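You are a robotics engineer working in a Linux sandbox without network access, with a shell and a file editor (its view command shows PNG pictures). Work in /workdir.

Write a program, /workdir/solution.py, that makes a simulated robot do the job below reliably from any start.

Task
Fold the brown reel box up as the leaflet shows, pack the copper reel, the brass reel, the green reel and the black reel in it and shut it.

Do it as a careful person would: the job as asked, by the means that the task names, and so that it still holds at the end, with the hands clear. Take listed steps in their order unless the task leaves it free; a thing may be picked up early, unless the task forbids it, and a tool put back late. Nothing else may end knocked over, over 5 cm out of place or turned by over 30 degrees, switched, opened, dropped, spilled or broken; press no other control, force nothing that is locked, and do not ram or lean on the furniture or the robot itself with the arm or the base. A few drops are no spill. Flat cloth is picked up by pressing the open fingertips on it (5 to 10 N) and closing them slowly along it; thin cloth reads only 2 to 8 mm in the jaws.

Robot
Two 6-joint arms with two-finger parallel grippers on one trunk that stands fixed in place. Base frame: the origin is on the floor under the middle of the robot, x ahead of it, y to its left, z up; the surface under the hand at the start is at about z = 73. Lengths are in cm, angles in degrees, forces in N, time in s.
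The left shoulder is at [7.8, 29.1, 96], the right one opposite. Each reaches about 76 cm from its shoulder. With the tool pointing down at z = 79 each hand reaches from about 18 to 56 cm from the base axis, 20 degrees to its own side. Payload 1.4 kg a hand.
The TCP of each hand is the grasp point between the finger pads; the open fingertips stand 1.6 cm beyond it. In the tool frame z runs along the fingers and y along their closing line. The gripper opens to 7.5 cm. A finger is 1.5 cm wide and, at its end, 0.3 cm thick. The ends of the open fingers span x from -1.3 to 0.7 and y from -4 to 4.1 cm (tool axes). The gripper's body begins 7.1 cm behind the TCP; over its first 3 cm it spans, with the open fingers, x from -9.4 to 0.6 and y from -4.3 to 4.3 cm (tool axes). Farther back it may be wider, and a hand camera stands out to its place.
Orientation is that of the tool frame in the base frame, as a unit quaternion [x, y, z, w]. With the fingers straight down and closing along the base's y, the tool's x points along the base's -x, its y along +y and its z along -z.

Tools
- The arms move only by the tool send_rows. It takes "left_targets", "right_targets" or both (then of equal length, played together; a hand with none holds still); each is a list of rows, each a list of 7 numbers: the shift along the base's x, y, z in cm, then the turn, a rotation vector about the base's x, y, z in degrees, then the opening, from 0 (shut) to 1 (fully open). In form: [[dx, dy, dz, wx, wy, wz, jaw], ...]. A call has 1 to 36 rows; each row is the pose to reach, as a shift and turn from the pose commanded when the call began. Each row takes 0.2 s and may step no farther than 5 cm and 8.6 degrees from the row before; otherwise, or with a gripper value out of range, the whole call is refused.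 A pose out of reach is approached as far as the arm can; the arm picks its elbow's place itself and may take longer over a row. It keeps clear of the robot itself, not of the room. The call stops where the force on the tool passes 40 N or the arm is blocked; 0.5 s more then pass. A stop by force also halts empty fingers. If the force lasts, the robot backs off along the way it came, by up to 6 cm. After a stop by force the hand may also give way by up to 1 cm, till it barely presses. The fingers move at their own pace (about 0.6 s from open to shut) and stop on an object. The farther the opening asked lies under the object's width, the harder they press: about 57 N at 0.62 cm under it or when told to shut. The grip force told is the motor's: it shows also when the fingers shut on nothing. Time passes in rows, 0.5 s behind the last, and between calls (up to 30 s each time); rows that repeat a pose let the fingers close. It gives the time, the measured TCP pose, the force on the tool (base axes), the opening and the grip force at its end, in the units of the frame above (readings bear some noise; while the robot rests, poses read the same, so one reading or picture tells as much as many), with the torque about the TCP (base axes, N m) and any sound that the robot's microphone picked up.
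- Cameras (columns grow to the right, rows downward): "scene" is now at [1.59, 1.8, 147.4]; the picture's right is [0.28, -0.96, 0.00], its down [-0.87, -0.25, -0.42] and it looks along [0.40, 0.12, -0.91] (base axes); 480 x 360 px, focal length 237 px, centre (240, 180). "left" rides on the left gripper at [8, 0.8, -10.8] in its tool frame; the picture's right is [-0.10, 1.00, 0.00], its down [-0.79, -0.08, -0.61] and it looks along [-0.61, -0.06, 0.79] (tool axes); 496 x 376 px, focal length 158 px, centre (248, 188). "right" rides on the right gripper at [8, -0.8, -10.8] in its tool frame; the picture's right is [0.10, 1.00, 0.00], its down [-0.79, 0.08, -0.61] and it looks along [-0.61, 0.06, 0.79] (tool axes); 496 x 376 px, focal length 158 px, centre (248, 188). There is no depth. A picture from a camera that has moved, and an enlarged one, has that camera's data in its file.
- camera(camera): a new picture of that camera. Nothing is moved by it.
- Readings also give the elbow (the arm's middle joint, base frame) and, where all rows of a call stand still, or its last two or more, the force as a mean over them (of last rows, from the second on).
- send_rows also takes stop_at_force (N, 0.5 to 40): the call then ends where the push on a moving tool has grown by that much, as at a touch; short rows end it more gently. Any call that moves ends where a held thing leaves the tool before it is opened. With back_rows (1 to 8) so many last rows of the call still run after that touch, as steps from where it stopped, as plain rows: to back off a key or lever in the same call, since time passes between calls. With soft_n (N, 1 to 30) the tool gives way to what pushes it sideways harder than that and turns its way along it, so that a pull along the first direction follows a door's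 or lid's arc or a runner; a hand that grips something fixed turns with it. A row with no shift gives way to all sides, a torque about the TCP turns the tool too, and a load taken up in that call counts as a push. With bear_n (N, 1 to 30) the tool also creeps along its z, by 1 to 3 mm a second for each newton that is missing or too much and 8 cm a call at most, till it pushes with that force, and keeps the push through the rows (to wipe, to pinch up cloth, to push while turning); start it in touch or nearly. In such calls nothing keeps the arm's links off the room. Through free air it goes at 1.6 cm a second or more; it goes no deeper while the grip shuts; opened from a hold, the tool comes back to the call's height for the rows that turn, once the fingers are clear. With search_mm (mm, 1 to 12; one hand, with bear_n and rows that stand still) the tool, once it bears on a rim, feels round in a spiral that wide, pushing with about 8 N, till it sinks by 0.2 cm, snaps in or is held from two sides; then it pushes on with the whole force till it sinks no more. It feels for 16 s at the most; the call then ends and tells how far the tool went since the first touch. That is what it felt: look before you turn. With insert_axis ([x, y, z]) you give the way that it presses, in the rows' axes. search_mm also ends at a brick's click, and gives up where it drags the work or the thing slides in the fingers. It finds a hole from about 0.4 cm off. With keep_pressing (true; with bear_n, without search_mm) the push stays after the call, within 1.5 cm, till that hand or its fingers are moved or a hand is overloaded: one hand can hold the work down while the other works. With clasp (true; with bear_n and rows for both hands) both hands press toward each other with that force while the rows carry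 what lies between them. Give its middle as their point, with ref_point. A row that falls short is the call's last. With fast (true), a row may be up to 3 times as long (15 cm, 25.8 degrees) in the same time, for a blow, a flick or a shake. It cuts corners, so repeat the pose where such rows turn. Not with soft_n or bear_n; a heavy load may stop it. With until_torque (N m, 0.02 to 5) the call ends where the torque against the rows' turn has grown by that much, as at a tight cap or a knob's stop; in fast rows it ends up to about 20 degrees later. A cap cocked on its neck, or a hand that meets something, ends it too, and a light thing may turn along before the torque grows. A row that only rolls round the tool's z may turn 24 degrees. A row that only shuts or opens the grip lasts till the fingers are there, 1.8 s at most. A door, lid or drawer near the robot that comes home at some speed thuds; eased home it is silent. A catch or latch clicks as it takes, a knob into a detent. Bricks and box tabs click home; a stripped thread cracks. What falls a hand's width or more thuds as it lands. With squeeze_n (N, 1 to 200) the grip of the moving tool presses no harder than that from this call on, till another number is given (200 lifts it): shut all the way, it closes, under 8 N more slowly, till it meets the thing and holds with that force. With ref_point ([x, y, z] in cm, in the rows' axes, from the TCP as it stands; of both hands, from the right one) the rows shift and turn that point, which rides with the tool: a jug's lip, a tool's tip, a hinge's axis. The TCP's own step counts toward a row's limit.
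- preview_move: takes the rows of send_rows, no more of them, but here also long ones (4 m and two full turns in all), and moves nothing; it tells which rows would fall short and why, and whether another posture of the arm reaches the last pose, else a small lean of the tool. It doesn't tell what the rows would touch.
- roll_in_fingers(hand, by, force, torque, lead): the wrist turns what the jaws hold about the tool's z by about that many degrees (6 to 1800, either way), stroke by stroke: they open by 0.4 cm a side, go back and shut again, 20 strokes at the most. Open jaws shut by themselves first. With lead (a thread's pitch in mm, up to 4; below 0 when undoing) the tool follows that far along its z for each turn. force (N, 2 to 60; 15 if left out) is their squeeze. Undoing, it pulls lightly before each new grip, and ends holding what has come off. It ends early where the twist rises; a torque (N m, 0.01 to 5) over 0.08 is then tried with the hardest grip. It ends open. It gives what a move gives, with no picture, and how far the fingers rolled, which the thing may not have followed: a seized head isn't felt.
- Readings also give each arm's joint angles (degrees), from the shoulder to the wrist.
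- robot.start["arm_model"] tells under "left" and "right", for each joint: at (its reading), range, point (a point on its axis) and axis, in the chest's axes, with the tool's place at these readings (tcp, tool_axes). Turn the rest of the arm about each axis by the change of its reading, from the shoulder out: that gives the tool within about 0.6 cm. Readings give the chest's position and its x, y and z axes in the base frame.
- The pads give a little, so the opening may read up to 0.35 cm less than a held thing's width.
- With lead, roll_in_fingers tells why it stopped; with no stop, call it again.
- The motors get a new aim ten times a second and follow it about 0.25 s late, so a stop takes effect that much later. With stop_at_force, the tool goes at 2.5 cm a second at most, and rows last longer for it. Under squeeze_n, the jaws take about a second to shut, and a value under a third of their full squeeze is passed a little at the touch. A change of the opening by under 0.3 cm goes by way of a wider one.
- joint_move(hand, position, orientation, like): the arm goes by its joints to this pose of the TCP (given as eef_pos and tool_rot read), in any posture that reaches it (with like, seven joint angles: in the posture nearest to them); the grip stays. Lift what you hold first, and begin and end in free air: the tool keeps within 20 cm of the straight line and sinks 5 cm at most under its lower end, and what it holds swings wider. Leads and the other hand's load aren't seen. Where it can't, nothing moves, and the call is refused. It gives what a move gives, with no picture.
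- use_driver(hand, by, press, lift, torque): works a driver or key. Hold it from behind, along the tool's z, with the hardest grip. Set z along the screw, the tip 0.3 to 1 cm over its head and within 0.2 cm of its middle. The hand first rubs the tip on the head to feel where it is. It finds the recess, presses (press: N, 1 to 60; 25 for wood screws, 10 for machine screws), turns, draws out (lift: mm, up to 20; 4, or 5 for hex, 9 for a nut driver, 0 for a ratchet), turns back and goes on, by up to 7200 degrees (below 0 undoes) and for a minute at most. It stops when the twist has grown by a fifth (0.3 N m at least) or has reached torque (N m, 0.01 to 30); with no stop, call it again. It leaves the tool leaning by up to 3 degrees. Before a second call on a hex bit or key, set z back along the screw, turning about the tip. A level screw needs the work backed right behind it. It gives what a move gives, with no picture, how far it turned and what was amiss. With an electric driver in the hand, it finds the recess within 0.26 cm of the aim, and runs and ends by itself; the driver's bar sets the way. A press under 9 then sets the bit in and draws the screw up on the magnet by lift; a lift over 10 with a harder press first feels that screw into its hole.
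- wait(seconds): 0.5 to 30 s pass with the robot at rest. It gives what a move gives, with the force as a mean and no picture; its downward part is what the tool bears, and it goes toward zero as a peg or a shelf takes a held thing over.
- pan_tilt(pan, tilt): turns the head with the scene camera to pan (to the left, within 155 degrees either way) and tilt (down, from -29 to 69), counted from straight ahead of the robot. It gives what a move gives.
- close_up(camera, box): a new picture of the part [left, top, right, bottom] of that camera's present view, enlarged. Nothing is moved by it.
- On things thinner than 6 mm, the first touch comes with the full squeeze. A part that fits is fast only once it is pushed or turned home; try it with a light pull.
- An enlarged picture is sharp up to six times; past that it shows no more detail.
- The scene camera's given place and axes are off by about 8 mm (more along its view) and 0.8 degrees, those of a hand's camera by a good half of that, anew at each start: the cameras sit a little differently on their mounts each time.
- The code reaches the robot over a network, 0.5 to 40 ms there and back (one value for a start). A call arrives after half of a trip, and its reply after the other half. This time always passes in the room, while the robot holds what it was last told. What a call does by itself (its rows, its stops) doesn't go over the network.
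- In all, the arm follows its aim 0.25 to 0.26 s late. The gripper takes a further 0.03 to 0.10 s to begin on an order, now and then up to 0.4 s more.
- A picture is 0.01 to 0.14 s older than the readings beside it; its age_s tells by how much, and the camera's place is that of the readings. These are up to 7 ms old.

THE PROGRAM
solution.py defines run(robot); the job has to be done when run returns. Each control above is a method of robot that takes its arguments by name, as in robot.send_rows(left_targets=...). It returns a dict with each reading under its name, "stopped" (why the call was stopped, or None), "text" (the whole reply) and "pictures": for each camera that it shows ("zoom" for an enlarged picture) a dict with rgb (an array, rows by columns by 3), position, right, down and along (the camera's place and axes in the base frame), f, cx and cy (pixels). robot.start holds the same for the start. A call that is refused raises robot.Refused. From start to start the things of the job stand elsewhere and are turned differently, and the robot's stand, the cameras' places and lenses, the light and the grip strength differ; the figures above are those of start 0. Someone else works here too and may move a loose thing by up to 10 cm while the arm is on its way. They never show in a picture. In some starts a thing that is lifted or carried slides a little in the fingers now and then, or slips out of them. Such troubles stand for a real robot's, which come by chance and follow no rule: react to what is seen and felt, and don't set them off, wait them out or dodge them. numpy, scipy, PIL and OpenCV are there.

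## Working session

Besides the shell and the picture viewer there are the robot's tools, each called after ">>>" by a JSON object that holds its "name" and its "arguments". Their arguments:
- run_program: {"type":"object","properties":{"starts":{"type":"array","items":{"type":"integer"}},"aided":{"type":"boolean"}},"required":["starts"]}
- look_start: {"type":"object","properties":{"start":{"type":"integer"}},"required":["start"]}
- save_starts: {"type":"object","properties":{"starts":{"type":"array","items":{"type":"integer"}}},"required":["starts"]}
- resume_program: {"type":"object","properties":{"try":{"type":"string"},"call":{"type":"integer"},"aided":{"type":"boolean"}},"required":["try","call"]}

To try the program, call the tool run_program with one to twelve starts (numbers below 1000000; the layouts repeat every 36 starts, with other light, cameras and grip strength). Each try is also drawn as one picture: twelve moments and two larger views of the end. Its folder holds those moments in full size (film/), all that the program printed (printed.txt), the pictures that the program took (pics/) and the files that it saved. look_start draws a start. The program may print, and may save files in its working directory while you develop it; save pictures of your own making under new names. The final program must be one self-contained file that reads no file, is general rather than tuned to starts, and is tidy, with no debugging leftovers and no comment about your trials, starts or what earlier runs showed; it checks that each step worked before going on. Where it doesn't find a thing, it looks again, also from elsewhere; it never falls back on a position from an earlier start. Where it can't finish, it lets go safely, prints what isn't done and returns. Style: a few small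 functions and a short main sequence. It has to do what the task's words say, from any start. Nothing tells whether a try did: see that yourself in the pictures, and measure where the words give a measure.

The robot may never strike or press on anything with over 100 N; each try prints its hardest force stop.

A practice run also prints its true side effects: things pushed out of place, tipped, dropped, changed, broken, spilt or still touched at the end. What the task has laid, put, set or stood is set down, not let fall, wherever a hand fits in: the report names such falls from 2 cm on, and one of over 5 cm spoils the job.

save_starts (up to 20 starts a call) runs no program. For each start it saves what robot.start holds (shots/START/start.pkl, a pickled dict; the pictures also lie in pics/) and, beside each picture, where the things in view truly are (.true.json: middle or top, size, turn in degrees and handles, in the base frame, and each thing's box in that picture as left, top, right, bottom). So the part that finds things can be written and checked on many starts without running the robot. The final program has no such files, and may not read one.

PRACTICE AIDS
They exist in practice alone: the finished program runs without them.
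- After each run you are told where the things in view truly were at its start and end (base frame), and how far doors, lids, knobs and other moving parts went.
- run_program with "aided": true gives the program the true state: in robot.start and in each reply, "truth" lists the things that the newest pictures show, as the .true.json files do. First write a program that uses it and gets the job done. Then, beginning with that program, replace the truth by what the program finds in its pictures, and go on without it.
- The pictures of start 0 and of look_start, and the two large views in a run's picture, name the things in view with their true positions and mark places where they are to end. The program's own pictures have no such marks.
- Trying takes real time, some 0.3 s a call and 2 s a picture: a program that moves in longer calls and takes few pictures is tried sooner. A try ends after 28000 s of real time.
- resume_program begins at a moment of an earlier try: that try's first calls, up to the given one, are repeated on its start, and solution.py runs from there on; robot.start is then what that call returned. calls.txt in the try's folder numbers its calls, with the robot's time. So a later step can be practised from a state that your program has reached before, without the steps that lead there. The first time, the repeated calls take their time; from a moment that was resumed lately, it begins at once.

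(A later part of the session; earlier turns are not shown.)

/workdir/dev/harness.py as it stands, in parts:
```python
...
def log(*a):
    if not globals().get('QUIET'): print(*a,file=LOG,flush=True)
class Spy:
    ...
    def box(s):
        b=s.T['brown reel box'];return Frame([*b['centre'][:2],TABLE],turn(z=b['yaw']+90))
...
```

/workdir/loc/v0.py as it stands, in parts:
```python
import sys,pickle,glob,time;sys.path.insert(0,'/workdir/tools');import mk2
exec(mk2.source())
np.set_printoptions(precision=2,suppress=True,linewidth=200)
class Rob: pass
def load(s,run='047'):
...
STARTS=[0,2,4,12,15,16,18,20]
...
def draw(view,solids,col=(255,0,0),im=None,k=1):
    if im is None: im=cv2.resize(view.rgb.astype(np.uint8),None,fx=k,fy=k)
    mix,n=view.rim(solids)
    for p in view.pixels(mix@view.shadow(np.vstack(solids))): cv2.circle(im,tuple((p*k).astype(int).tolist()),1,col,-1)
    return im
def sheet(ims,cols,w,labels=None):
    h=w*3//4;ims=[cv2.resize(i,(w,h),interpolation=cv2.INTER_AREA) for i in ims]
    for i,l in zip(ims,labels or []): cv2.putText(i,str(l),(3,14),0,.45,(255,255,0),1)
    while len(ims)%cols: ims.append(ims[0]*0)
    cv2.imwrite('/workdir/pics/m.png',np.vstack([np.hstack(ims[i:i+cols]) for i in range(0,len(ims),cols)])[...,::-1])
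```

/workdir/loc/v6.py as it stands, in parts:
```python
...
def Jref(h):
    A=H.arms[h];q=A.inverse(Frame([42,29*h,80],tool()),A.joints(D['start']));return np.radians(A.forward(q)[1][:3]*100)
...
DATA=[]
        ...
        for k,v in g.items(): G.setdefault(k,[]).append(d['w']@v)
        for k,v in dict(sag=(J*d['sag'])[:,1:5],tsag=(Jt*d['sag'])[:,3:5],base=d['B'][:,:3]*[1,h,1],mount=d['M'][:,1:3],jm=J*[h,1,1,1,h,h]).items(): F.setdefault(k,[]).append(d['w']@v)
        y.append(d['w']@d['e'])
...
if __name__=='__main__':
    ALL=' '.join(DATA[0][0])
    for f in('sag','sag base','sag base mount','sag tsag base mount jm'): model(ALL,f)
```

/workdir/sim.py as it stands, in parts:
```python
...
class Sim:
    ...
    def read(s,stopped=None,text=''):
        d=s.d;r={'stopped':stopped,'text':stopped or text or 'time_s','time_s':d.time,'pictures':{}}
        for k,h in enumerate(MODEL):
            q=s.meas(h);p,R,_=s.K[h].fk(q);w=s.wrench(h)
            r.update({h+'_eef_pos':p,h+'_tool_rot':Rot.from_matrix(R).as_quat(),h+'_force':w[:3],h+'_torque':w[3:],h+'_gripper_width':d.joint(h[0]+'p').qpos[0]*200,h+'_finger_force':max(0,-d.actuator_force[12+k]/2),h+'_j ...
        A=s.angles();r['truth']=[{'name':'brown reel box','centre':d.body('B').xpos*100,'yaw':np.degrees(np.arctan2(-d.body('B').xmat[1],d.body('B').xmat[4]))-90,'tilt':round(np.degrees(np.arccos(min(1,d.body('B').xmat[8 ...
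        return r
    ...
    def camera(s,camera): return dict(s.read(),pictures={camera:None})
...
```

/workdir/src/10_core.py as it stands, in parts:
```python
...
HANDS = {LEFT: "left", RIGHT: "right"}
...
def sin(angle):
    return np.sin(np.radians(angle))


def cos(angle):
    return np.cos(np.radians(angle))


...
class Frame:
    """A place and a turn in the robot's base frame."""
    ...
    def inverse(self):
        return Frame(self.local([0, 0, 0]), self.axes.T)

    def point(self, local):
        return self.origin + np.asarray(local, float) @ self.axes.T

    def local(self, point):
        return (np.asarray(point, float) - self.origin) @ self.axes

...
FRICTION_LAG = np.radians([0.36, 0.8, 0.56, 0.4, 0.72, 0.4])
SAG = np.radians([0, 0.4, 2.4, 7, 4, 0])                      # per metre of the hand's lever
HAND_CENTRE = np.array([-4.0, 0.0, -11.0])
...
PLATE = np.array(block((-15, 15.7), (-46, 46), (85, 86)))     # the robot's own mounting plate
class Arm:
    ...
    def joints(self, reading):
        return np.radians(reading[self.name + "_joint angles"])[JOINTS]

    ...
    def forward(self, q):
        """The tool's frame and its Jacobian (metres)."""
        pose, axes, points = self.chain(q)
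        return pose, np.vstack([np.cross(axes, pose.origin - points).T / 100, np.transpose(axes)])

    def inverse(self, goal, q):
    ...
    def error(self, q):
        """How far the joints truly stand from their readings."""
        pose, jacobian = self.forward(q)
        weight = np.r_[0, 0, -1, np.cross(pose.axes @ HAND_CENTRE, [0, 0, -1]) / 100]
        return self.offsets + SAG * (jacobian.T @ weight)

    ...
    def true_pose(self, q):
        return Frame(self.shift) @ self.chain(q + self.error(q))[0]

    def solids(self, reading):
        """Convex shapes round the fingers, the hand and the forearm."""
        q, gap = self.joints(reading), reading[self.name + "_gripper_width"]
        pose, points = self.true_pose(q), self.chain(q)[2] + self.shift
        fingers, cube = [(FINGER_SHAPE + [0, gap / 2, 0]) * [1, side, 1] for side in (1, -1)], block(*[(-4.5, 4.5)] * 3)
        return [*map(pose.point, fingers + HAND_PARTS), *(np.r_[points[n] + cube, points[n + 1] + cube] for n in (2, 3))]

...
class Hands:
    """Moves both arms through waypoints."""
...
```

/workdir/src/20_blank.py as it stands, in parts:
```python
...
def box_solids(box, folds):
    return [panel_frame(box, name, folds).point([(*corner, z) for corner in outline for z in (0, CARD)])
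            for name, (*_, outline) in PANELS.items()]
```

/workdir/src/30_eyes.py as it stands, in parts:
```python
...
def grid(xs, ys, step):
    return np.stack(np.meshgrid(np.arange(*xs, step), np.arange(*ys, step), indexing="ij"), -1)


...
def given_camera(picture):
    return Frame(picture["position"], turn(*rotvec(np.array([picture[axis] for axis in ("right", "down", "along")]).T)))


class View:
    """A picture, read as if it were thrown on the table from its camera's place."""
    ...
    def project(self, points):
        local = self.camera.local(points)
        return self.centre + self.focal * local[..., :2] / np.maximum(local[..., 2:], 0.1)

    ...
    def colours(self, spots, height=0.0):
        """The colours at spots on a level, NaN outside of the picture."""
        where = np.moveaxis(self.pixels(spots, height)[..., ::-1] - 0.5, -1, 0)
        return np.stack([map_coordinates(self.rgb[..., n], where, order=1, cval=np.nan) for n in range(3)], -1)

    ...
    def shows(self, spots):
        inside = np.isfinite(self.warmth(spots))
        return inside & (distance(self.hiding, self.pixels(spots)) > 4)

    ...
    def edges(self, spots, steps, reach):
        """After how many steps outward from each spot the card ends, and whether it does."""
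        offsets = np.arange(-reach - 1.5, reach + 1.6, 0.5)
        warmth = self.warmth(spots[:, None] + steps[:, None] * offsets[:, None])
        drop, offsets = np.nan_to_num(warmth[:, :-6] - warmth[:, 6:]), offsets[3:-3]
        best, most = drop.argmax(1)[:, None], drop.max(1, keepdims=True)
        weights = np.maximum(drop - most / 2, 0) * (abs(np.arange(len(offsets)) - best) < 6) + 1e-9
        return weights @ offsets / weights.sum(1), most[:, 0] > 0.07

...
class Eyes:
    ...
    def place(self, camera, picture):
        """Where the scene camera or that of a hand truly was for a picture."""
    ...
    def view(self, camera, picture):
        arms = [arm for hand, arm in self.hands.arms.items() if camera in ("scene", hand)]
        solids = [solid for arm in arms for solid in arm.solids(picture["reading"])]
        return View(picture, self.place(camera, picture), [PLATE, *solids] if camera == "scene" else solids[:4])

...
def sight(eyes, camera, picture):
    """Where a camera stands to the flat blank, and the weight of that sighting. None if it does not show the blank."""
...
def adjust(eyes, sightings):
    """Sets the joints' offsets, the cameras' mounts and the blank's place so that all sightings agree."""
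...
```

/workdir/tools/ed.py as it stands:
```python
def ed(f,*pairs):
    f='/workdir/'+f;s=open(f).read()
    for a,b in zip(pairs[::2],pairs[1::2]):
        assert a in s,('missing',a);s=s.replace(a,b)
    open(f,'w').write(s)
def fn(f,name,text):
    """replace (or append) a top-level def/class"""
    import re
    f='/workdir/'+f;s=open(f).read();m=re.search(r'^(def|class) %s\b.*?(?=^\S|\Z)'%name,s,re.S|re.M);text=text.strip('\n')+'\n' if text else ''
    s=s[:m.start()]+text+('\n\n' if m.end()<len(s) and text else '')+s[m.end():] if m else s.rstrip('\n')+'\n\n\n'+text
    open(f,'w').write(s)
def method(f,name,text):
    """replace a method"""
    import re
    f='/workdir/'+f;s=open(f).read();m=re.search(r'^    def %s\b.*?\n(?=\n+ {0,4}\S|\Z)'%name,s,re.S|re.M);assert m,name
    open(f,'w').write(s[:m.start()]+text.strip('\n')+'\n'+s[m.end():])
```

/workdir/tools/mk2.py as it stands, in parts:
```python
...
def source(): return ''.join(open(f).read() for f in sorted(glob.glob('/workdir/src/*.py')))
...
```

```bash
cd /workdir && python3 - <<'E'
s=open('loc/v6.py').read().replace("dict(sag=","dict(csag=(J*d['sag']-d['B'][:,:3]@Jref(h)*SR[h])[:,1:5],scale=np.r_[c-BOX[s].origin,0,0,0][:,None]/100,zs=np.r_[0,0,c[2]-73,0,0,0][:,None]/100,z=d['B'][:,[2]],sag=").replace("DATA=[]","""DATA=[];BOX={s:load(s)[0]['box'] for s in STARTS};SAG[:]=np.radians([0,1.2,1.5,4,6,0]);SR={h:np.degrees(A.error(A.home)) for h,A in H.arms.items()}""")
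s=s.replace("('sag','sag base','sag base mount','sag tsag base mount jm')","('csag','csag z','csag mount','csag scale','csag zs','csag z mount scale')").replace("ALL=' '.join(DATA[0][0])","ALL='c1 c2 c3 c4 c5 c6 bt rb mxy mz mr'")
open('loc/v6.py','w').write(s)
E
python3 loc/v6.py; grep -h "slide\|start_side" runs/030*/log.txt | head -12
```

```text
239.3 c1=0.28 c4=3.07 c5=1.55 c6=1.72 bt=0.17 rb=0.41 mxy=0.30 mz=0.46 mr=0.24 noise=0.46 
      ['csag'] [0.29 1.8  1.61 0.43] [0.18 0.32 0.15 0.29]
233.8 c1=0.28 c4=3.08 c5=1.55 c6=1.72 bt=0.15 rb=0.42 mxy=0.31 mz=0.49 mr=0.24 noise=0.46 
      ['csag', 'z'] [0.29 1.99 1.68 0.69 0.17] [0.18 0.32 0.15 0.29 0.05]
232.1 c1=0.27 c4=3.07 c5=1.54 c6=1.73 bt=0.18 rb=0.42 mxy=0.28 mz=0.34 mr=0.24 noise=0.46 
      ['csag', 'mount'] [ 0.34  1.81  1.67  0.5  -0.18  0.33] [0.18 0.32 0.15 0.29 0.07 0.09]
237.9 c1=0.28 c4=3.07 c5=1.56 c6=1.72 bt=0.16 rb=0.40 mxy=0.30 mz=0.51 mr=0.24 noise=0.46 
      ['csag', 'scale'] [0.31 1.81 1.62 0.39 0.31] [0.18 0.32 0.15 0.28 0.18]
233.5 c1=0.28 c4=3.08 c5=1.55 c6=1.72 bt=0.15 rb=0.40 mxy=0.31 mz=0.49 mr=0.24 noise=0.46 
      ['csag', 'zs'] [0.23 2.28 1.6  0.62 0.87] [0.18 0.34 0.14 0.29 0.24]
223.2 c1=0.28 c4=3.08 c5=1.54 c6=1.72 bt=0.15 rb=0.41 mxy=0.28 mz=0.33 mr=0.24 noise=0.45 
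      ['csag', 'z', 'mount', 'scale'] [ 0.35  2.01  1.76  0.72  0.18 -0.22  0.43  0.28] [0.18 0.32 0.15 0.29 0.05 0.07 0.1  0.19]
#2 slide_blank t=7 box(33.3,2.2,0.1;-2/0) |l F2 w0.00 |r F2 w0.00 
#5 start_side t=12 box(33.3,2.6,0.0;-2/0) |l F20 w6.34/11 |r F2 w7.48 
#6 start_side t=16 box(33.4,2.2,0.1;-2/0) LS=10 |l e-0.3,0.8,-0.1 F21 w4.33 
#7 start_side t=17 LS=9 |l e-0.2,1.0,0.1 F3 w4.25 
#8 start_side t=18 box(33.5,1.5,0.0;-1/0) |l F2 w7.14 
#24 start_side t=73 |l e-0.6,0.4,-0.2 F1 w7.49 |r F18 w6.04/16 
#25 start_side t=76 RS=10 |r F19 w4.51 
#26 start_side t=78 |r e0.0,-0.4,-0.0 F1 w4.43 
#27 start_side t=79 box(33.3,2.2,0.0;0/0) |r F3 w7.44 
```

```bash
cd /workdir && sed -i 's/SAG = np.radians(\[0, 0.4, 2.4, 7, 4, 0\])  /SAG = np.radians([0, 0.4, 2.9, 7, 4, 0])  /' src/10_core.py && cat > loc/v8.py <<'E'
exec(open('/workdir/loc/v0.py').read())
def apex(P,guess):
    g=np.mean([p['rgb'] for p in P],(0,3)).astype(np.float32);off=grid((-14,14),(-14,14),.25);w=map_coordinates(g,np.moveaxis((guess+off)[...,::-1]-.5,-1,0),order=1)
    dark=off[w<(np.percentile(w,3)+np.percentile(w,70))/2];return guess+dark[dark[:,1]<dark[:,1].min()+1].mean(0)
Z=[]
for s in STARTS:
    D,H,E=load(s);E.box=D['box'];shots=[('scene',D['near'])]+D['shots']
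    for it in range(2): S=[sight(E,c,r) for c,r in shots];adjust(E,[x for x in S if x])
    for h in HANDS:
        P=[p for c,p in D['shots'] if c==h];A=H.arms[h];q=A.joints(P[0]['reading']);pts=[(.5,y,1.6) for y in(-3.85,3.85)]
        g0=View(P[0],given_camera(P[0])).project(A.forward(q)[0].point(pts));g=E.view(h,P[0]).project(A.true_pose(q).point(pts));m=np.array([apex(P,x) for x in g0])
        f=lambda d:np.r_[d.mean(0),d[1]-d[0]]*[h,1,1,h];Z.append(np.r_[f(m-g0),f(m-g)])
Z=np.array(Z);print(Z.round(1));print(Z.mean(0),Z.std(0));Z=np.delete(Z,10,0);print(Z.mean(0),Z.std(0))
E
python3 loc/v8.py
```

```text
[[ -6.6  -4.6   9.4  -0.2  -0.7  -1.3   2.1   0.4]
 [ -1.5   3.    3.1   0.   -0.2  -0.5   2.   -0. ]
 [ -0.1  -1.2   2.8  -0.8  -0.8  -2.3   1.8  -0.6]
 [ -0.5   3.8   1.9  -0.3  -1.5   0.9   1.5  -0.4]
 [  3.8  -2.6   3.3  -0.6   0.9  -2.3   2.   -0.4]
 [  2.    5.6   1.9  -0.2  -0.9  -0.1   2.   -0.2]
 [  5.2  -1.3   3.9  -1.1   0.2  -1.7   1.4  -0.8]
 [  0.6   3.    2.9  -0.5  -0.   -0.6   1.6  -0.3]
 [  2.5   2.3   3.6  -0.   -1.3   0.2   1.6   0.2]
 [ -1.1  -6.6   7.7  -0.2   0.3  -1.1   3.1   0.3]
 [ -0.1   1.7  -0.7   0.5  -0.7   0.    2.8   0.2]
 [ -5.3  -1.2  16.8   8.9  -7.5  -4.8  15.2   8.8]
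 [ -0.8  -1.2   2.   -0.8   1.1  -0.9   1.2  -0.7]
 [ -0.7  -0.8   3.6  -0.4   0.3   0.9   1.3  -0.2]
 [ -6.3  -1.4   1.7  -0.3  -0.2  -1.8   2.1  -0. ]
 [-10.7  -4.6   0.3 -10.6 -11.7 -13.4  -0.2 -11. ]]
[-1.23 -0.38  4.01 -0.41 -1.43 -1.8   2.59 -0.3 ] [4.01 3.27 4.06 3.47 3.26 3.3  3.34 3.52]
[-1.3  -0.52  4.32 -0.47 -1.47 -1.93  2.58 -0.33] [4.13 3.32 4.   3.57 3.37 3.37 3.44 3.64]
```

```bash
cd /workdir && cat > loc/v9.py <<'E'
import sys
exec(open('/workdir/loc/v0.py').read().replace('exec(mk2.source())','exec(mk2.source().replace("share > 0.75","share > 0.3").replace("> 0.07","> "+sys.argv[1]))'))
D,H,E=load(16);E.box=D['box'];ims=[];L=[];_fit=View.fit
def fit(*a): r=_fit(*a);L.append('%.2f'%r[2]);return r
View.fit=fit
for c,p in [('scene',D['survey'])]+D['shots'][::2]:
    v=E.view(c,p);z=sight(E,c,p);ims.append(draw(v,box_solids(v.camera@z[2].inverse(),{})))
print(L);sheet(ims,3,440,L)
E
python3 loc/v9.py 0.07;python3 loc/v9.py 0.025; python3 loc/v9.py 0.04
```

```text
['0.94', '0.57', '0.79', '0.67', '0.61', '0.47']
['0.95', '0.88', '0.88', '0.67', '0.99', '0.83']
['0.95', '0.62', '0.82', '0.67', '0.97', '0.68']
```

View /workdir/pics/m.png

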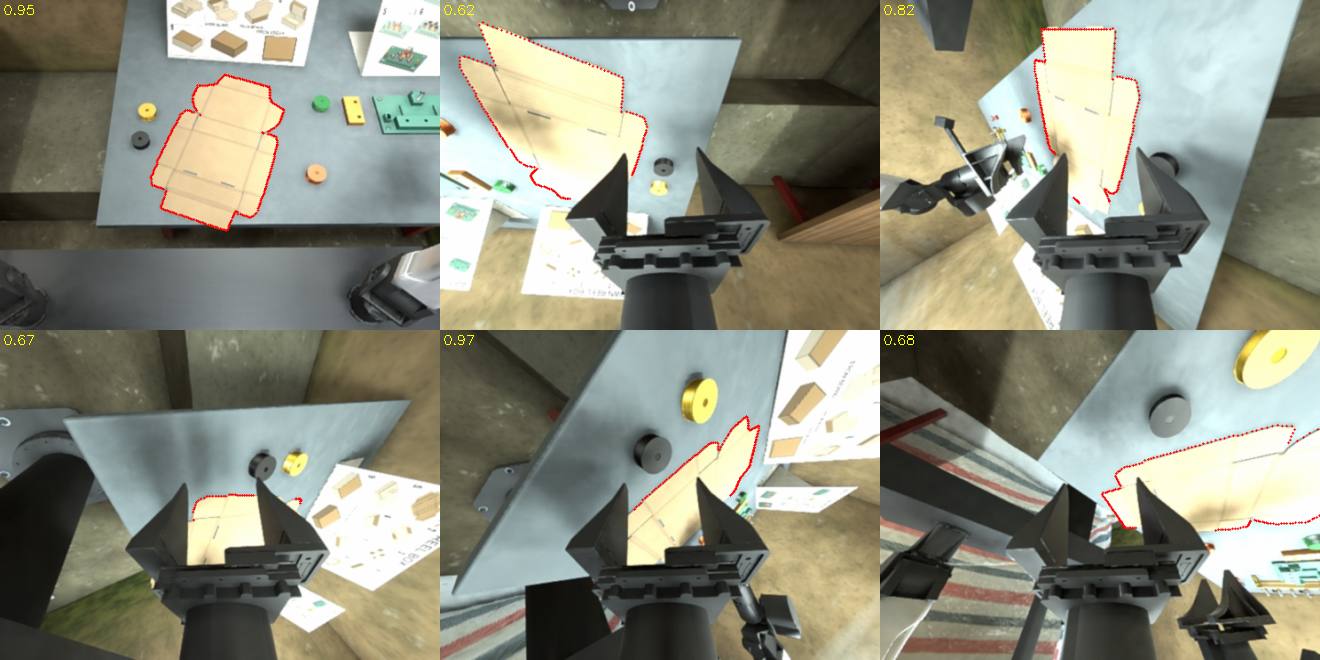

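```bash
cd /workdir && PYTHONPATH=tools python3 - <<'E'
from ed import *
ed('src/30_eyes.py','most[:, 0] > 0.07','most[:, 0] > max(0.025, 0.3 * np.percentile(np.append(most, 0), 75))','share > 0.75','share > 0.7')
E
cat dev/e1.py dev/e2.py dev/lid.py; cat mc.py; cat loc/m1.py loc/m2.py loc/m3.py loc/one.py
```

```text
def run(robot):
    spy=Spy(robot);H=spy.hands=Hands(spy)
    for h in HANDS: H.arms[h].offsets=OFFS0[h]
    spy.pan_tilt(pan=0,tilt=65)
    slide_blank(H,spy.box(),Frame([33,2,TABLE]));zoom(spy,spy.box().point([4,0,0]),60);spy.stage('placed')
    for h in(1,-1):
        start_side(H,spy.box(),h);raise_side(H,spy.box(),h)
        for e in(-1,1): fold_ear(H,spy.box(),h,e)
        H.move_both({-h:[H.eased(-h),H.eased(-h,back=8)],h:[H.eased(h,rise=3),spy.box().key([0,h*16,10])]})
        zoom(spy,spy.box().point([0,0,0]));spy.stage('side%d'%h)
    spy.split=6
    roll_front(H,spy.box());zoom(spy,spy.box().point([0,0,0]));spy.stage('front');spy.split=0
    if spy.ang('IW')>80: lid(spy,H,lambda n:(zoom(spy,spy.box().point([8,0,3])),spy.stage(n)))
def run(robot):
  try:
    spy=Spy(robot);H,=spy.load();spy.strict=1;look=lambda n:(zoom(spy,spy.box().point([8,0,3]),58),spy.stage(n));spy.camera(camera='scene')
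    for i in range(3):
        b=spy.box();tip_tray(H,b)
        if spy.T['brown reel box']['tilt']>35: break
        H.move(1,H.eased(1));let_go(H,1,4,7)
    lift_front(H,b);spy.split=4;roll_front(H,b);spy.split=0;press_front(H,spy.box());look('front')
    if abs(spy.ang('IW')-90)<15: lid(spy,H,look)
  except GiveUp: zoom(spy,spy.box().point([8,0,3]),58)
def lid(spy,H,look=lambda n:None,first=0):
    F=lambda:dict(back=spy.ang('BW'),lid=spy.ang('LID'))
    if first<1:
        carry(H,spy.box(),-1,31);raise_back(H,spy.box(),1,13);look('raised');crease(H,spy.box(),1,'flap',F());look('flap')
    if first<2:
        crease(H,spy.box(),1,('wing',1),F());let_go(H,-1,3.5,7);H.move(-1,spy.box().key([8,-18,12]));look('lw');hold_front(H,spy.box(),1);crease(H,spy.box(),-1,('wing',-1),F());look('rw')
    if first<3:
        raise_back(H,spy.box(),-1,8.8);carry(H,spy.box(),1,35);let_go(H,1,3.5,7);look('up')
    shut_lid(H,spy.box(),-1);look('shut')
"""Monte-Carlo over the stand-in: trial(g,seed) -> short string; variants = source edits"""
import sys,os;os.environ['OMP_NUM_THREADS']=os.environ['OPENBLAS_NUM_THREADS']='1';sys.path.insert(0,'/workdir')
from sim import *
import multiprocessing as mp
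def noisy(g,spy,S,sd=.15):
    b=spy.box();return g['Frame'](b.origin+np.r_[S.rng.normal(0,sd,2),0],b.axes@g['turn'](z=S.rng.normal(0,.5)))
def place(seed,x=33): r=np.random.default_rng(seed+999);return (x+r.normal(0,.3),r.uniform(-3,4),r.normal(0,2))
def _one(a):
    trial,edit,seed=a;g=program(True,edit);bad=[];g['log']=lambda *t:bad.append(' '.join(map(str,t)))
    try: r=trial(g,seed)
    except g['GiveUp'] as e: r='giveup '+str(e)[:20]
    t=' '.join(bad);gap=min([(9,'')]+[(float(a),b) for a,b in re.findall(r'GAP(-?[\d.]+),(\S+)',t)])
    return r+('!stop' if 'stopped' in t else '')+('!ik' if '!!ik' in t else '')+('!cam' if re.search('_(cam|stalk|body|motor|m5)[:=]',t) else '')+(f'!{gap[1]}{gap[0]:.1f}' if gap[0]<1.1 else '')
def mc(trial,variants=((),),n=10):
    with mp.Pool(2) as p:
        for v in variants: print([b for a,b in v],' '.join(p.map(_one,[(trial,v,s) for s in range(n)])),flush=True)
import sys;sys.path.insert(0,'/workdir');from mc import *
TRAY=dict(LS=83,RS=83,LF=78,RF=77,LB=88,RB=88,FW=90,WT=90,IW=90)
def flap(g,seed):
    S=Sim(place(seed,31),seed,1,dict(TRAY,BW=47,LID=8));spy,H=g['wire'](S);g['hold_front'](H,noisy(g,spy,S),-1);H.move(1,g['behind_lid'](spy.box(),1,52,16,pace=4))
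    g['fold_flap'](H,noisy(g,spy,S),dict(back=47+S.rng.normal(0,2),lid=8));return '%.0f'%spy.ang('FL')
def wing(g,seed):
    S=Sim(place(seed,31),seed,1,dict(TRAY,BW=20,LID=7,FL=52));spy,H=g['wire'](S);g['hold_front'](H,noisy(g,spy,S),-1);H.move(1,spy.box().key([20,6,11],g['tool'](-90,-10,42)))
    g['fold_wing'](H,noisy(g,spy,S),1,dict(back=20+S.rng.normal(0,2),lid=7));return '%.0f'%spy.ang('LW')
if __name__=='__main__':
  for t in(flap,wing): mc(t,eval(sys.argv[1]) if len(sys.argv)>1 else [()])
import sys;sys.path.insert(0,'/workdir');from mc import *
def front(g,seed):
    r=np.random.default_rng(seed);S=Sim(place(seed,33.3),seed,1,{k:v+r.normal(0,2) for k,v in dict(LS=80,RS=80,LF=74,RF=74,LB=89,RB=89).items()});spy,H=g['wire'](S)
    b=noisy(g,spy,S);[g[f](H,b) for f in('tip_tray','lift_front','roll_front')];g['press_front'](H,noisy(g,spy,S));return 'ok' if S.locked else '%.0f/%.0f/%.0f/%.0f'%tuple(spy.ang(k) for k in('FW','WT','IW','RF'))
if __name__=='__main__': mc(front,n=16)
import sys;sys.path.insert(0,'/workdir');from mc import *
TRAY=dict(LS=83,RS=83,LF=78,RF=77,LB=88,RB=88,FW=90,WT=90,IW=90)
def shut(g,seed):
    r=np.random.default_rng(seed);p=(36+r.normal(0,.3),-2+r.normal(0,.3),98+r.normal(0,1.5))
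    S=Sim(p,seed,1.3,dict(TRAY,BW=41+r.normal(0,2),LID=10+r.normal(0,2),FL=r.uniform(44,56),LW=r.uniform(88,96),RW=r.uniform(88,96)),reels=[np.add(p[:2],(g['turn'](z=p[2])@[u,v,0])[:2]) for u in(-2.3,2.7) for v in(-4,4)]);mu=r.uniform(.45,1)
    for i,n in enumerate(S.gn):
        if re.match('[lr]_(tip|fin)',n): S.m.geom_friction[i,0]=mu
    for h in MODEL: S.m.geom_conaffinity[S.m.geom(h[0]+'_cam').id]&=7
    spy,H=g['wire'](S);b=noisy(g,spy,S,.25);H.move(1,g['WORLD'].key([32,32,20]),b.key([20,0,23],g['tool'](-150,35)),b.key([8,0,21],g['tool'](-150,20)));g['lower_lid'](H,b);a=spy.ang('LID')
    spy.split=5;g['tuck_flap'](H,b);spy.split=0;c=spy.ang('LID'),spy.ang('FL');H.move_both({h:[H.eased(h),H.eased(h,back=10)] for h in(1,-1)});H.wait(2);return '%.0f>%.0f,%.0f>%.0f(%.0f)'%(a,*c,spy.ang('LID'),S.rest[S.names.index('FL')]) if spy.ang('LID')<86 else 'ok%.0f'%max(np.degrees(q[S.ja[S.names.index('FL')]]) for t,q in S.film)
if __name__=='__main__': mc(shut,eval(sys.argv[1]) if len(sys.argv)>1 else [()],int((sys.argv+[14,14])[2]))
# usage: one.py module trial seed [split] [regex]
import sys,re;sys.path[:0]=['/workdir','/workdir/loc'];from mc import *
m=__import__(sys.argv[1]);g=program();w=g['wire'];keep=[]
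def wire(S): spy,H=w(S);spy.split=int((sys.argv+[0])[4]);keep.append(S);return spy,H
g['wire']=wire;pat=(sys.argv+['',''])[5];g['log']=lambda *t:re.search(pat,t[0]) and print(' '.join(t)[:230].replace('IW:r_tipn=57','').replace('FW:r_tipp=57',''))
print(getattr(m,sys.argv[2])(g,int(sys.argv[3])))
if len(sys.argv)>6: keep[0].sheet(pat,**eval('dict(%s)'%sys.argv[6]))
```

```bash
cd /workdir && cat sim.py
```

```text
"""Own stand-in model of robot + blank, for designing strokes."""
import mujoco,numpy as np,cv2,pickle,re
from scipy.spatial import ConvexHull
from scipy.spatial.transform import Rotation as Rot
src=open('/workdir/exp/lib1.py').read();G={'np':np,'Rot':Rot}
exec(src[src.index('SH='):src.index('KP=')],G);Kin,MODEL,SH=G['Kin'],G['MODEL'],G['SH']
def rect(a,b,v,w=None): w=w or v;return [(a,-v),(a,v),(b,w),(b,-w)]
mir=lambda P,su=1,sv=1:[(u*su,v*sv) for u,v in P]
EAR=[(6.32,9.5),(6.32,14),(10.3,14),(12.25,12.97),(12.25,9.5)]
WING=[(12.45,8.7),(12.65,9.6),(13.15,10.3),(13.95,11.05),(15.5,12.1),(17.3,12.97),(21.8,12.97),(23.5,8.7)]
PAN={'B':(None,(0,0),None,rect(-6.67,6.64,9.15),0),'FW':('B',(-6.67,0),(0,1),rect(-6.67,-11.78,9.2),18.3),'WT':('FW',(-11.78,0),(0,1),rect(-11.78,-12.45,8.8),17.6),'IW':('WT',(-12.45,0),(0,1),rect(-12.45,-17.3,8.8,8.5),17.6),
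 'BW':('B',(6.64,0),(0,-1),rect(6.64,11.76,9.15),18.3),'LID':('BW',(11.76,0),(0,-1),rect(11.76,24.05,8.7),17.4),'FL':('LID',(24.05,0),(0,-1),rect(24.05,28.45,8.2,7),16.4)}
for s,c in((1,'L'),(-1,'R')):
    PAN[c+'S']=('B',(0,9.15*s),(s,0),mir([(-6.32,9.15),(6.32,9.15),(6.32,14.25),(-6.32,14.25)],1,s),12.6)
    PAN[c+'F']=(c+'S',(-6.32,11.7*s),(0,1),mir(EAR,-1,s),4.5);PAN[c+'B']=(c+'S',(6.32,11.7*s),(0,-1),mir(EAR,1,s),4.5)
    PAN[c+'W']=('LID',(18,8.7*s),(s,0),mir(WING,1,s),11)
f=lambda v:' '.join(f'{x:.5f}' for x in np.ravel(v));m_=lambda v:f(np.array(v,float)/100)
KP=np.array([80,80,80,10,10,10.]);REELS=['copper','green','brass','black']
def build(rng,mu_card,var):
    meshes=[]
    def mesh(n,V,extra): meshes.append(f'<mesh name="{n}" vertex="{m_(V)}"/>');return f'<geom name="{n}" type="mesh" mesh="{n}" {extra}/>'
    def panel(n):
        par,c,ax,P,L=PAN[n];c0=PAN[par][1] if par else (0,0)
        j=f'<joint name="{n}" axis="{ax[0]} {ax[1]} 0" armature="1e-4" damping="{4e-4*L}" frictionloss="{3e-4*L}"/>' if par else '<freejoint name="B"/>'
        return f'<body name="{n}" gravcomp=".9" pos="{m_([c[0]-c0[0],c[1]-c0[1],0])}">{j}'+mesh(n,[(u-c[0],v-c[1],z) for u,v in P for z in(-.145,.145)],f'density="1500" friction="{mu_card}"')+''.join(panel(k) for k in PAN if PAN[k][0]==n)+'</body>'
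    def arm(h):
        K=Kin(MODEL[h]);x='';last=np.zeros(3);a=h[0];lag=.8*np.radians([.45,1,.7,.5,.9,.5])*np.exp(rng.normal(0,.25*var,6));T=lambda V:np.array(V,float)@K.R.T+K.p-K.pt[5]
        col=f'contype="{2 if a=="l" else 4}" conaffinity="{5 if a=="l" else 3}"';hard=col+' friction=".7"';q=f(Rot.from_matrix(K.R).as_quat()[[3,0,1,2]])
        for i in range(6):
            x+=f'<body name="{a}{i}" gravcomp="1" pos="{m_(K.pt[i]-last)}"><inertial pos="0 0 0" mass="{[.3,1,1,.6,.4,.6][i]}" diaginertia=".001 .001 .001"/><joint name="{a}{i}" axis="{f(K.ax[i])}" armature="{[.05,.05,.05,.005,.005,.005][i]}" damping="{[6,6,6,.8,.8,.8][i]}" frictionloss="{KP[i]*lag[i]}"/>';last=K.pt[i]
            if i in(1,2): x+=f'<geom name="{a}_link{i}" type="capsule" size=".033" fromto="0 0 0 {m_(K.pt[i+1]-last)}" {hard}/>'
            if i==3: x+=f'<geom name="{a}_m5" type="cylinder" size=".032" fromto="{m_(K.pt[4]-last-K.ax[4])} {m_(K.pt[4]-last+4.5*K.ax[4])}" {hard}/>'
        x+=f'<geom name="{a}_body" type="box" size=".05 .044 .01" pos="{m_(T([-4.4,0,-8]))}" quat="{q}" {hard}/><geom name="{a}_motor" type="cylinder" size=".031" fromto="{m_(T([[-4.4,0,-9],[-4.4,0,-20]]))}" {hard}/>'
        x+=f'<geom name="{a}_cam" type="sphere" size=".016" pos="{m_(T([8.5,.8 if a=="l" else -.8,-11.3]))}" {hard}/><geom name="{a}_stalk" type="capsule" size=".004" fromto="{m_(T([[8,0,-11],[-2,0,-11]]))}" {hard}/>'
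        for s,n in((1,'p'),(-1,'n')):
            sec=lambda z,x0,t,t0=None:[(.6,0,z),(.6,s*t,z),(x0,0,z),(x0,s*(t0 or t),z)]
            x+=f'<body name="{a}{n}" gravcomp="1"><inertial pos="0 0 0" mass=".05" diaginertia="1e-4 1e-4 1e-4"/><joint name="{a}{n}" type="slide" axis="{f(K.R[:,1]*s)}" range="0 .0375" armature=".5" damping="60" solreflimit=".004 1"/>'
            x+=''.join(f'<geom name="{a}_tip{n}.{i}" type="sphere" size=".0015" pos="{m_(T([u,s*.09,z]))}" contype="8" conaffinity="1" friction="1" priority="1" solref=".004 1" solimp=".99 .999 .001"/>' for i,(u,z) in enumerate([(.4,1.05),(-1,1.05),(.4,.1),(-1.5,.1)]))
            x+=mesh(f'{a}_tip{n}',T(sec(1.6,-.9,.25)+sec(-1,-3.6,.8)),col+' friction=".7"')+mesh(f'{a}_fin{n}',T(sec(-1,-3.6,.8)+sec(-5.5,-8.6,2.8,1.5)+sec(-7,-9.4,2.8,1.5)),col+' friction="1"')+'</body>'
        return x+'</body>'*6
    body=panel('B')+arm('left')+arm('right')+''.join(f'<body name="{n}"><freejoint name="{n}"/><geom name="{n}" type="cylinder" size=".024 .01" mass=".05" friction=".5"/></body>' for n in REELS)
    return mujoco.MjModel.from_xml_string(f'''<mujoco><compiler angle="radian"/><option timestep=".002" integrator="implicitfast" cone="elliptic" impratio="20" iterations="60"><flag multiccd="enable"/></option>
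<default><geom solref=".006 1" solimp=".97 .995 .001"/></default><asset>{''.join(meshes)}</asset><worldbody><geom name="table" type="plane" size="1 1 .1" pos="0 0 .73" friction=".5"/><geom name="plate" type="box" size=".15 .45 .04" pos=".005 0 .83" conaffinity="0"/>{body}</worldbody>
<equality><joint joint1="lp" joint2="ln" solref=".004 1"/><joint joint1="rp" joint2="rn" solref=".004 1"/></equality><actuator>{''.join(f'<position joint="{a}{i}" kp="{KP[i]}"/>' for a in 'lr' for i in range(6))}{''.join(f'<position joint="{a}p" kp="36000" forcerange="-114 114"/>' for a in 'lr')}</actuator></mujoco>''')
class Sim:
    class Refused(Exception): pass
    def __init__(s,box=(36,0,0),seed=0,var=0,rest={},mu_card=.45,reels=None):
        rng=s.rng=np.random.default_rng(seed);m=s.m=build(rng,mu_card,var);d=s.d=mujoco.MjData(m);s.d2=mujoco.MjData(m);s.K={h:Kin(MODEL[h]) for h in MODEL}
        s.names=[k for k in PAN if k!='B'];s.ja=np.array([m.joint(k).qposadr[0] for k in s.names]);s.ji=np.array([m.joint(k).id for k in s.names])
        s.My=np.array([PAN[k][4] for k in s.names])*.011*np.exp(rng.normal(0,.16*var))*np.exp(rng.normal(0,.06*var,14));s.soft=rng.uniform(0,.3)*var;s.rest=np.array([rest.get(k,0.) for k in s.names],float);s.top=s.rest.copy();s.locked=False
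        d.joint('B').qpos=[box[0]/100,box[1]/100,.73146,np.cos(np.radians(box[2])/2),0,0,np.sin(np.radians(box[2])/2)];d.qpos[s.ja]=np.radians(s.rest)
        if rest.get('IW',0)>80:
            s.locked=True
            for k in('LS','RS','LF','RF'): d.joint(k).qpos=np.pi/2
        for n,p in zip(REELS,reels or [(30,-45),(45,-45),(30,45),(45,45)]): d.joint(n).qpos=[p[0]/100,p[1]/100,.743,1,0,0,0]
        s.qa={h:m.joint(h[0]+'0').qposadr[0]+np.arange(6) for h in MODEL};s.off={h:np.radians(rng.normal(0,var,6)*[.15,.15,.2,.3,.35,.5]) for h in MODEL};s.q={};s.jaw={h:1. for h in MODEL}
        for h,y in(('left',30),('right',-30)):
            K=s.K[h];s.q[h]=K.ik(np.array([30,y,90.]),np.diag([-1.,1,-1]),K.at);d.qpos[s.qa[h]]=s.q[h]-K.at+s.off[h];d.joint(h[0]+'p').qpos=d.joint(h[0]+'n').qpos=.0375
        s.gn=[m.geom(i).name.split('.')[0] for i in range(m.ngeom)];s.touch={};s.film=[];s.gap=(99,);s.peak=0;s.step(.3);s.start=dict(s.read(),arm_model=MODEL,**{'chest position':[0,0,96]})
    def meas(s,h): return s.d.qpos[s.qa[h]]+s.K[h].at-s.off[h]
    def wrench(s,h): q=s.meas(h);return -np.linalg.lstsq(s.K[h].fk(q)[2].T,KP*(s.q[h]-q),rcond=1e-3)[0]
    def step(s,T,to={},jaw={}):
        m,d=s.m,s.d;n=max(1,round(T/.02));q0=dict(s.q);j0=dict(s.jaw);w=np.zeros(6)
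        for i in range(1,n+1):
            for k,h in enumerate(MODEL):
                if h in to: s.q[h]=q0[h]+(to[h]-q0[h])*i/n
                if h in jaw: s.jaw[h]=jaw[h]
                d.ctrl[6*k:6*k+6]=s.q[h]-s.K[h].at+s.off[h];d.ctrl[12+k]+=np.clip(s.jaw[h]*.0375-.003*(s.jaw[h]==0)-d.ctrl[12+k],-.00125,.00125) if d.time else .0375
            th=np.degrees(d.qpos[s.ja]);s.rest=np.maximum(s.rest,np.minimum(.57*th-7,th-12));s.rest+=np.maximum(0,np.minimum(.667*th-8,th-12)-s.rest)*.02/5;s.top=np.maximum(s.top,s.rest)
            s.rest=np.minimum(s.rest,s.top+.65*(th-s.top+10))
            k=s.My*(1+s.soft*(.5-np.clip(s.top/50,0,1)))/np.radians(12+.65*s.top);r=s.rest.copy()
            tab=d.body('B').xmat.reshape(3,3).T@(d.body('IW').xpos+d.body('IW').xmat.reshape(3,3)@[-.0515,0,0]-d.body('B').xpos)*100
            if tab[0]<-5.7 and abs(tab[2])<.3 and th[0]>80 and not s.locked: s.locked=True;s.touch['CLICK']=1
            if s.locked: k[:3]=20;r[:3]=90
            m.jnt_stiffness[s.ji]=k;m.qpos_spring[s.ja]=np.radians(r);mujoco.mj_step(m,d,10)
            if i%3==0:
                now={}
                for c,(a,b) in enumerate(d.contact.geom):
                    a,b=sorted((s.gn[a],s.gn[b]))
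                    if 'table' in(a,b) and '_' not in a+b: continue
                    mujoco.mj_contactForce(m,d,c,w);now[a+':'+b]=now.get(a+':'+b,0)+w[0]
                for a,v in now.items(): s.touch[a]=max(s.touch.get(a,0),v)
    def angles(s): return dict(zip(s.names,np.degrees(s.d.qpos[s.ja])))
    def read(s,stopped=None,text=''):
        d=s.d;r={'stopped':stopped,'text':stopped or text or 'time_s','time_s':d.time,'pictures':{}}
        for k,h in enumerate(MODEL):
            q=s.meas(h);p,R,_=s.K[h].fk(q);w=s.wrench(h)
            r.update({h+'_eef_pos':p,h+'_tool_rot':Rot.from_matrix(R).as_quat(),h+'_force':w[:3],h+'_torque':w[3:],h+'_gripper_width':d.joint(h[0]+'p').qpos[0]*200,h+'_finger_force':max(0,-d.actuator_force[12+k]/2),h+'_joint angles':np.insert(np.degrees(q),2,0)})
        A=s.angles();r['truth']=[{'name':'brown reel box','centre':d.body('B').xpos*100,'yaw':np.degrees(np.arctan2(-d.body('B').xmat[1],d.body('B').xmat[4]))-90,'tilt':round(np.degrees(np.arccos(min(1,d.body('B').xmat[8]))))}]+[{'name':'brown reel box '+n,'now':A[k],'pivot':d.body(k).xpos*100} for n,k in SH.items()]+[{'name':n+' reel','centre':list(d.body(n).xpos*100)} for n in REELS]
        return r
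    def guard(s):
        s.d2.qpos[:]=s.d.qpos
        for h in MODEL: s.d2.qpos[s.qa[h]]=s.q[h]-s.K[h].at
        mujoco.mj_kinematics(s.m,s.d2);L,R=[[i for i,n in enumerate(s.gn) if n.startswith(a)] for a in('l_','r_')];X=s.d2.geom_xpos;rb=s.m.geom_rbound
        s.gap=min([s.gap]+[(100*mujoco.mj_geomDistance(s.m,s.d2,a,b,.05,None) or 9,s.gn[a],s.gn[b]) for a,b in [(a,b) for a in L for b in R if np.linalg.norm(X[a]-X[b])<rb[a]+rb[b]+.03]+[(a,1) for a in L+R if X[a][0]-rb[a]<.19 and X[a][2]-rb[a]<.9]])
    def send_rows(s,left_targets=None,right_targets=None,squeeze_n=None,**kw):
        W={h:t for h,t in(('left',left_targets),('right',right_targets)) if t};c={h:s.K[h].fk(s.q[h])[:2] for h in W};stopped=None
        for k,h in enumerate(MODEL):
            if h in W and squeeze_n: s.m.actuator_forcerange[12+k,0]=-2*min(57,squeeze_n)
        for rows in zip(*W.values()):
            s.step(.2,{h:np.clip(s.K[h].ik(c[h][0]+r[:3],Rot.from_rotvec(r[3:6],degrees=True).as_matrix()@c[h][1],s.q[h]),*s.K[h].lim.T) for h,r in zip(W,rows)},{h:r[6] for h,r in zip(W,rows)});s.guard()
            F=max(np.linalg.norm(np.linalg.lstsq(s.K[h].fk(s.meas(h))[2].T,s.d.qfrc_constraint[s.qa[h]-1],rcond=1e-3)[0][:3]) for h in W);s.peak=max(s.peak,F)
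            if F>45:
                stopped='stopped: the force passed its limit'
                for h in W: s.q[h]=s.meas(h)
                break
        s.step(.4);return s.read(stopped)
    def joint_move(s,hand,position,orientation,like=None):
        s.step(.3,{hand:s.K[hand].ik(np.array(position),Rot.from_quat(orientation).as_matrix(),s.q[hand])});return s.read()
    def wait(s,seconds): s.step(seconds);return s.read()
    def pan_tilt(s,**k): return s.read()
    def camera(s,camera): return dict(s.read(),pictures={camera:None})
    def note(s,tag):
        s.film.append((tag,s.d.qpos.copy()));t=' '.join(f'{k}={v:.0f}' for k,v in s.touch.items() if v>1.5 and not(s.locked and re.search('FW|WT|IW',k) and re.search('[LR]F|r_tip',k)) or k=='CLICK')+(f' GAP{s.gap[0]:.1f},{s.gap[1]},{s.gap[2]}' if s.gap[0]<2 else '');s.touch={};s.gap=(99,);return t
    def draw(s,qpos,az,el,W=400,span=36,at=(2,0,5)):
        m,d=s.m,s.d2;d.qpos[:]=qpos;mujoco.mj_kinematics(m,d);H=W*3//4;im=np.full((H,W,3),235,'u1');Z=np.full((H,W),-1e9)
        e=Rot.from_euler('ZY',[az,-el],degrees=True).as_matrix();V=np.array([e[:,1],-e[:,2],e[:,0]]);c=np.r_[d.body('B').xpos[:2]*100,73]+at;a=np.arange(12)*np.pi/6;ring=np.c_[np.cos(a),np.sin(a),0*a]
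        for i,n in enumerate(s.gn):
            t,z=m.geom_type[i],m.geom_size[i]
            if t==0 or n=='plate' or "link" in n or (t==2 and z[0]<.002): continue
            if t==7: k=m.geom_dataid[i];P=m.mesh_vert[m.mesh_vertadr[k]:][:m.mesh_vertnum[k]]
            elif t==6: P=np.array([(x,y,w) for x in(-1,1) for y in(-1,1) for w in(-1,1)])*z
            else: P=np.r_[ring*z[0]+[0,0,z[1] or z[0]],ring*z[0]-[0,0,z[1] or z[0]]]
            Q=((P@d.geom_xmat[i].reshape(3,3).T+d.geom_xpos[i])*100-c)@V.T*W/span+[W/2,H/2,0];hl=ConvexHull(Q)
            col=np.array((200,120,90) if n[:2]=='l_' else (110,110,110) if n[:2]=='r_' else (60,200,60) if n in REELS else (90,140,250) if n in('LF','RF','LB','RB','LW','RW') else (80,220,230) if n in('IW','FL') else (130,190,225))
            for tri,eq in zip(hl.simplices,hl.equations):
                if eq[2]<.02: continue
                mk=np.zeros((H,W),'u1');cv2.fillConvexPoly(mk,np.round(Q[tri,:2]*8).astype('i4'),1,8,3);y,x=np.nonzero(mk);z=np.minimum(-(eq[0]*x+eq[1]*y+eq[3])/eq[2],Q[tri,2].max());k=z>Z[y,x]
                Z[y[k],x[k]]=z[k];im[y[k],x[k]]=col*(.6+.4*eq[:3]@[.35,-.65,.67])
        im[(abs(cv2.Laplacian(np.maximum(Z,-500),-1))>3)]//=2;return im
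    def sheet(s,pat='',views=((-150,30),),cols=4,W=400,**k):
        ims=[]
        for tag,q in s.film:
            if re.search(pat,tag):
                for v in views: ims.append(s.draw(q,*v,W=W,**k));cv2.putText(ims[-1],tag,(3,14),0,.5,(0,0,200),1)
        while len(ims)%cols: ims.append(ims[0]*0)
        cv2.imwrite('/workdir/pics/m.png',np.vstack([np.hstack(ims[i:i+cols]) for i in range(0,len(ims),cols)]))
def program(quiet=False,edit=()):
    """the solution's sources, wired to the stand-in"""
    import glob
    t=''.join(open(f).read() for f in sorted(glob.glob('/workdir/src/*.py')))
    for a,b in edit: assert a in t,a;t=t.replace(a,b)
    g={'LOCAL':1,'QUIET':quiet};exec(compile(t+open('/workdir/dev/harness.py').read(),'sol','exec'),g);g['SAG']*=0;g['Hands'].anchor=lambda *a:None
    def wire(S): spy=g['Spy'](S);spy.hands=g['Hands'](spy);return spy,spy.hands
    g['wire']=wire;return g
```

```bash
cd /workdir && cat > loc/r0.py <<'E'
exec(open('/workdir/loc/v0.py').read())
import json
V=[]
for s in STARTS:
    D,H,E=load(s);E.box=D['box'];shots=[('scene',D['near'])]+D['shots']
    for it in range(2): S=[sight(E,c,r) for c,r in shots];adjust(E,[x for x in S if x])
    T={k[:-5]:E.box.point(D['box'].local(t['centre']))[:2] for k,t in D['T2'].items() if k.endswith(' reel')}
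    for c,p in [('scene',D['survey'])]+D['shots']:
        so=[x for h,A in H.arms.items() if c in('scene',h) for x in A.solids(p['reading'])];pl=E.place(c,p);V.append((s,c,p,(pl.origin,pl.axes),[PLATE,*so] if c=='scene' else so[:4],T))
for s in range(36):
    st=pickle.load(open(f'/workdir/shots/{s}/start.pkl','rb'));r=Rob();r.start=st;H=Hands(r);p=st['pictures']['scene'];pl=given_camera(p)
    T={t['name'][:-5]:np.array(t['centre'][:2]) for f in glob.glob(f'/workdir/shots/{s}/pics/*.true.json') for t in json.load(open(f))['things'] if t['name'].endswith(' reel')}
    V.append((s,'start',p,(pl.origin,pl.axes),[PLATE,*[x for A in H.arms.values() for x in A.solids(st)]],T))
pickle.dump(V,open('/tmp/V.pkl','wb'))
E
python3 loc/r0.py; cat > loc/r1.py <<'E'
exec(open('/workdir/loc/v0.py').read())
V=pickle.load(open('/tmp/V.pkl','rb'));P={};C={}
ring=np.array([(cos(a),sin(a)) for a in range(0,360,15)])
for s,c,p,pl,so,T in V:
    v=View(p,Frame(*pl),so)
    for k,x in T.items():
        if not v.shows(x+ring*3.5).all() or (c in HANDS and np.linalg.norm(x-pl[0][:2])>22): continue
        P.setdefault(k,[]).append(np.nan_to_num(v.colours(x+grid((-4.5,4.5),(-4.5,4.5),.18),2))[::-1,::-1].astype('u1'))
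        l=np.log(np.median(v.colours(x+ring*1.4,2),0)+10);o=np.log(np.nanmedian(v.colours(x+ring*4.5,2),0)+10);C.setdefault((k,c if c not in HANDS else 'hand'),[]).append([l[0]-l[1],l[1]-l[2],l.mean()-o.mean()])
for k in sorted(C): a=np.array(C[k]);print(k,len(a),np.percentile(a,[0,50,100],axis=0).T.round(2).tolist())
rows=[]
for k,L in P.items():
    L=L[:56]+[L[0]*0]*(56-len(L));rows+=[np.hstack(L[:28]),np.hstack(L[28:])]
cv2.imwrite('/workdir/pics/m.png',np.vstack(rows)[...,::-1])
E
python3 loc/r1.py
```

```text
('black', 'hand') 7 [[-0.06, -0.04, 0.04], [0.03, 0.04, 0.1], [-0.49, -0.39, -0.26]]
('black', 'scene') 8 [[-0.04, -0.01, 0.04], [-0.0, 0.04, 0.11], [-0.54, -0.5, -0.39]]
('black', 'start') 14 [[-0.1, -0.01, 0.04], [-0.0, 0.05, 0.12], [-0.57, -0.43, -0.01]]
('brass', 'hand') 10 [[-0.0, 0.17, 0.22], [0.47, 0.73, 0.83], [0.03, 0.2, 0.31]]
('brass', 'scene') 7 [[0.09, 0.13, 0.2], [0.65, 0.73, 0.84], [0.19, 0.23, 0.25]]
('brass', 'start') 18 [[-0.04, 0.13, 0.18], [0.11, 0.64, 0.78], [-0.02, 0.21, 0.28]]
('copper', 'hand') 7 [[0.12, 0.28, 0.46], [0.22, 0.32, 0.43], [-0.01, 0.1, 0.2]]
('copper', 'scene') 7 [[0.18, 0.42, 0.53], [0.27, 0.39, 0.51], [0.05, 0.09, 0.15]]
('copper', 'start') 17 [[0.04, 0.35, 0.48], [0.14, 0.3, 0.43], [-0.12, 0.07, 0.15]]
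('green', 'hand') 15 [[-0.61, -0.54, -0.41], [0.3, 0.45, 0.56], [-0.67, -0.26, -0.12]]
('green', 'scene') 8 [[-0.63, -0.54, -0.45], [0.35, 0.44, 0.58], [-0.24, -0.19, -0.14]]
('green', 'start') 15 [[-0.58, -0.46, -0.19], [0.16, 0.38, 0.53], [-0.37, -0.24, -0.02]]
```

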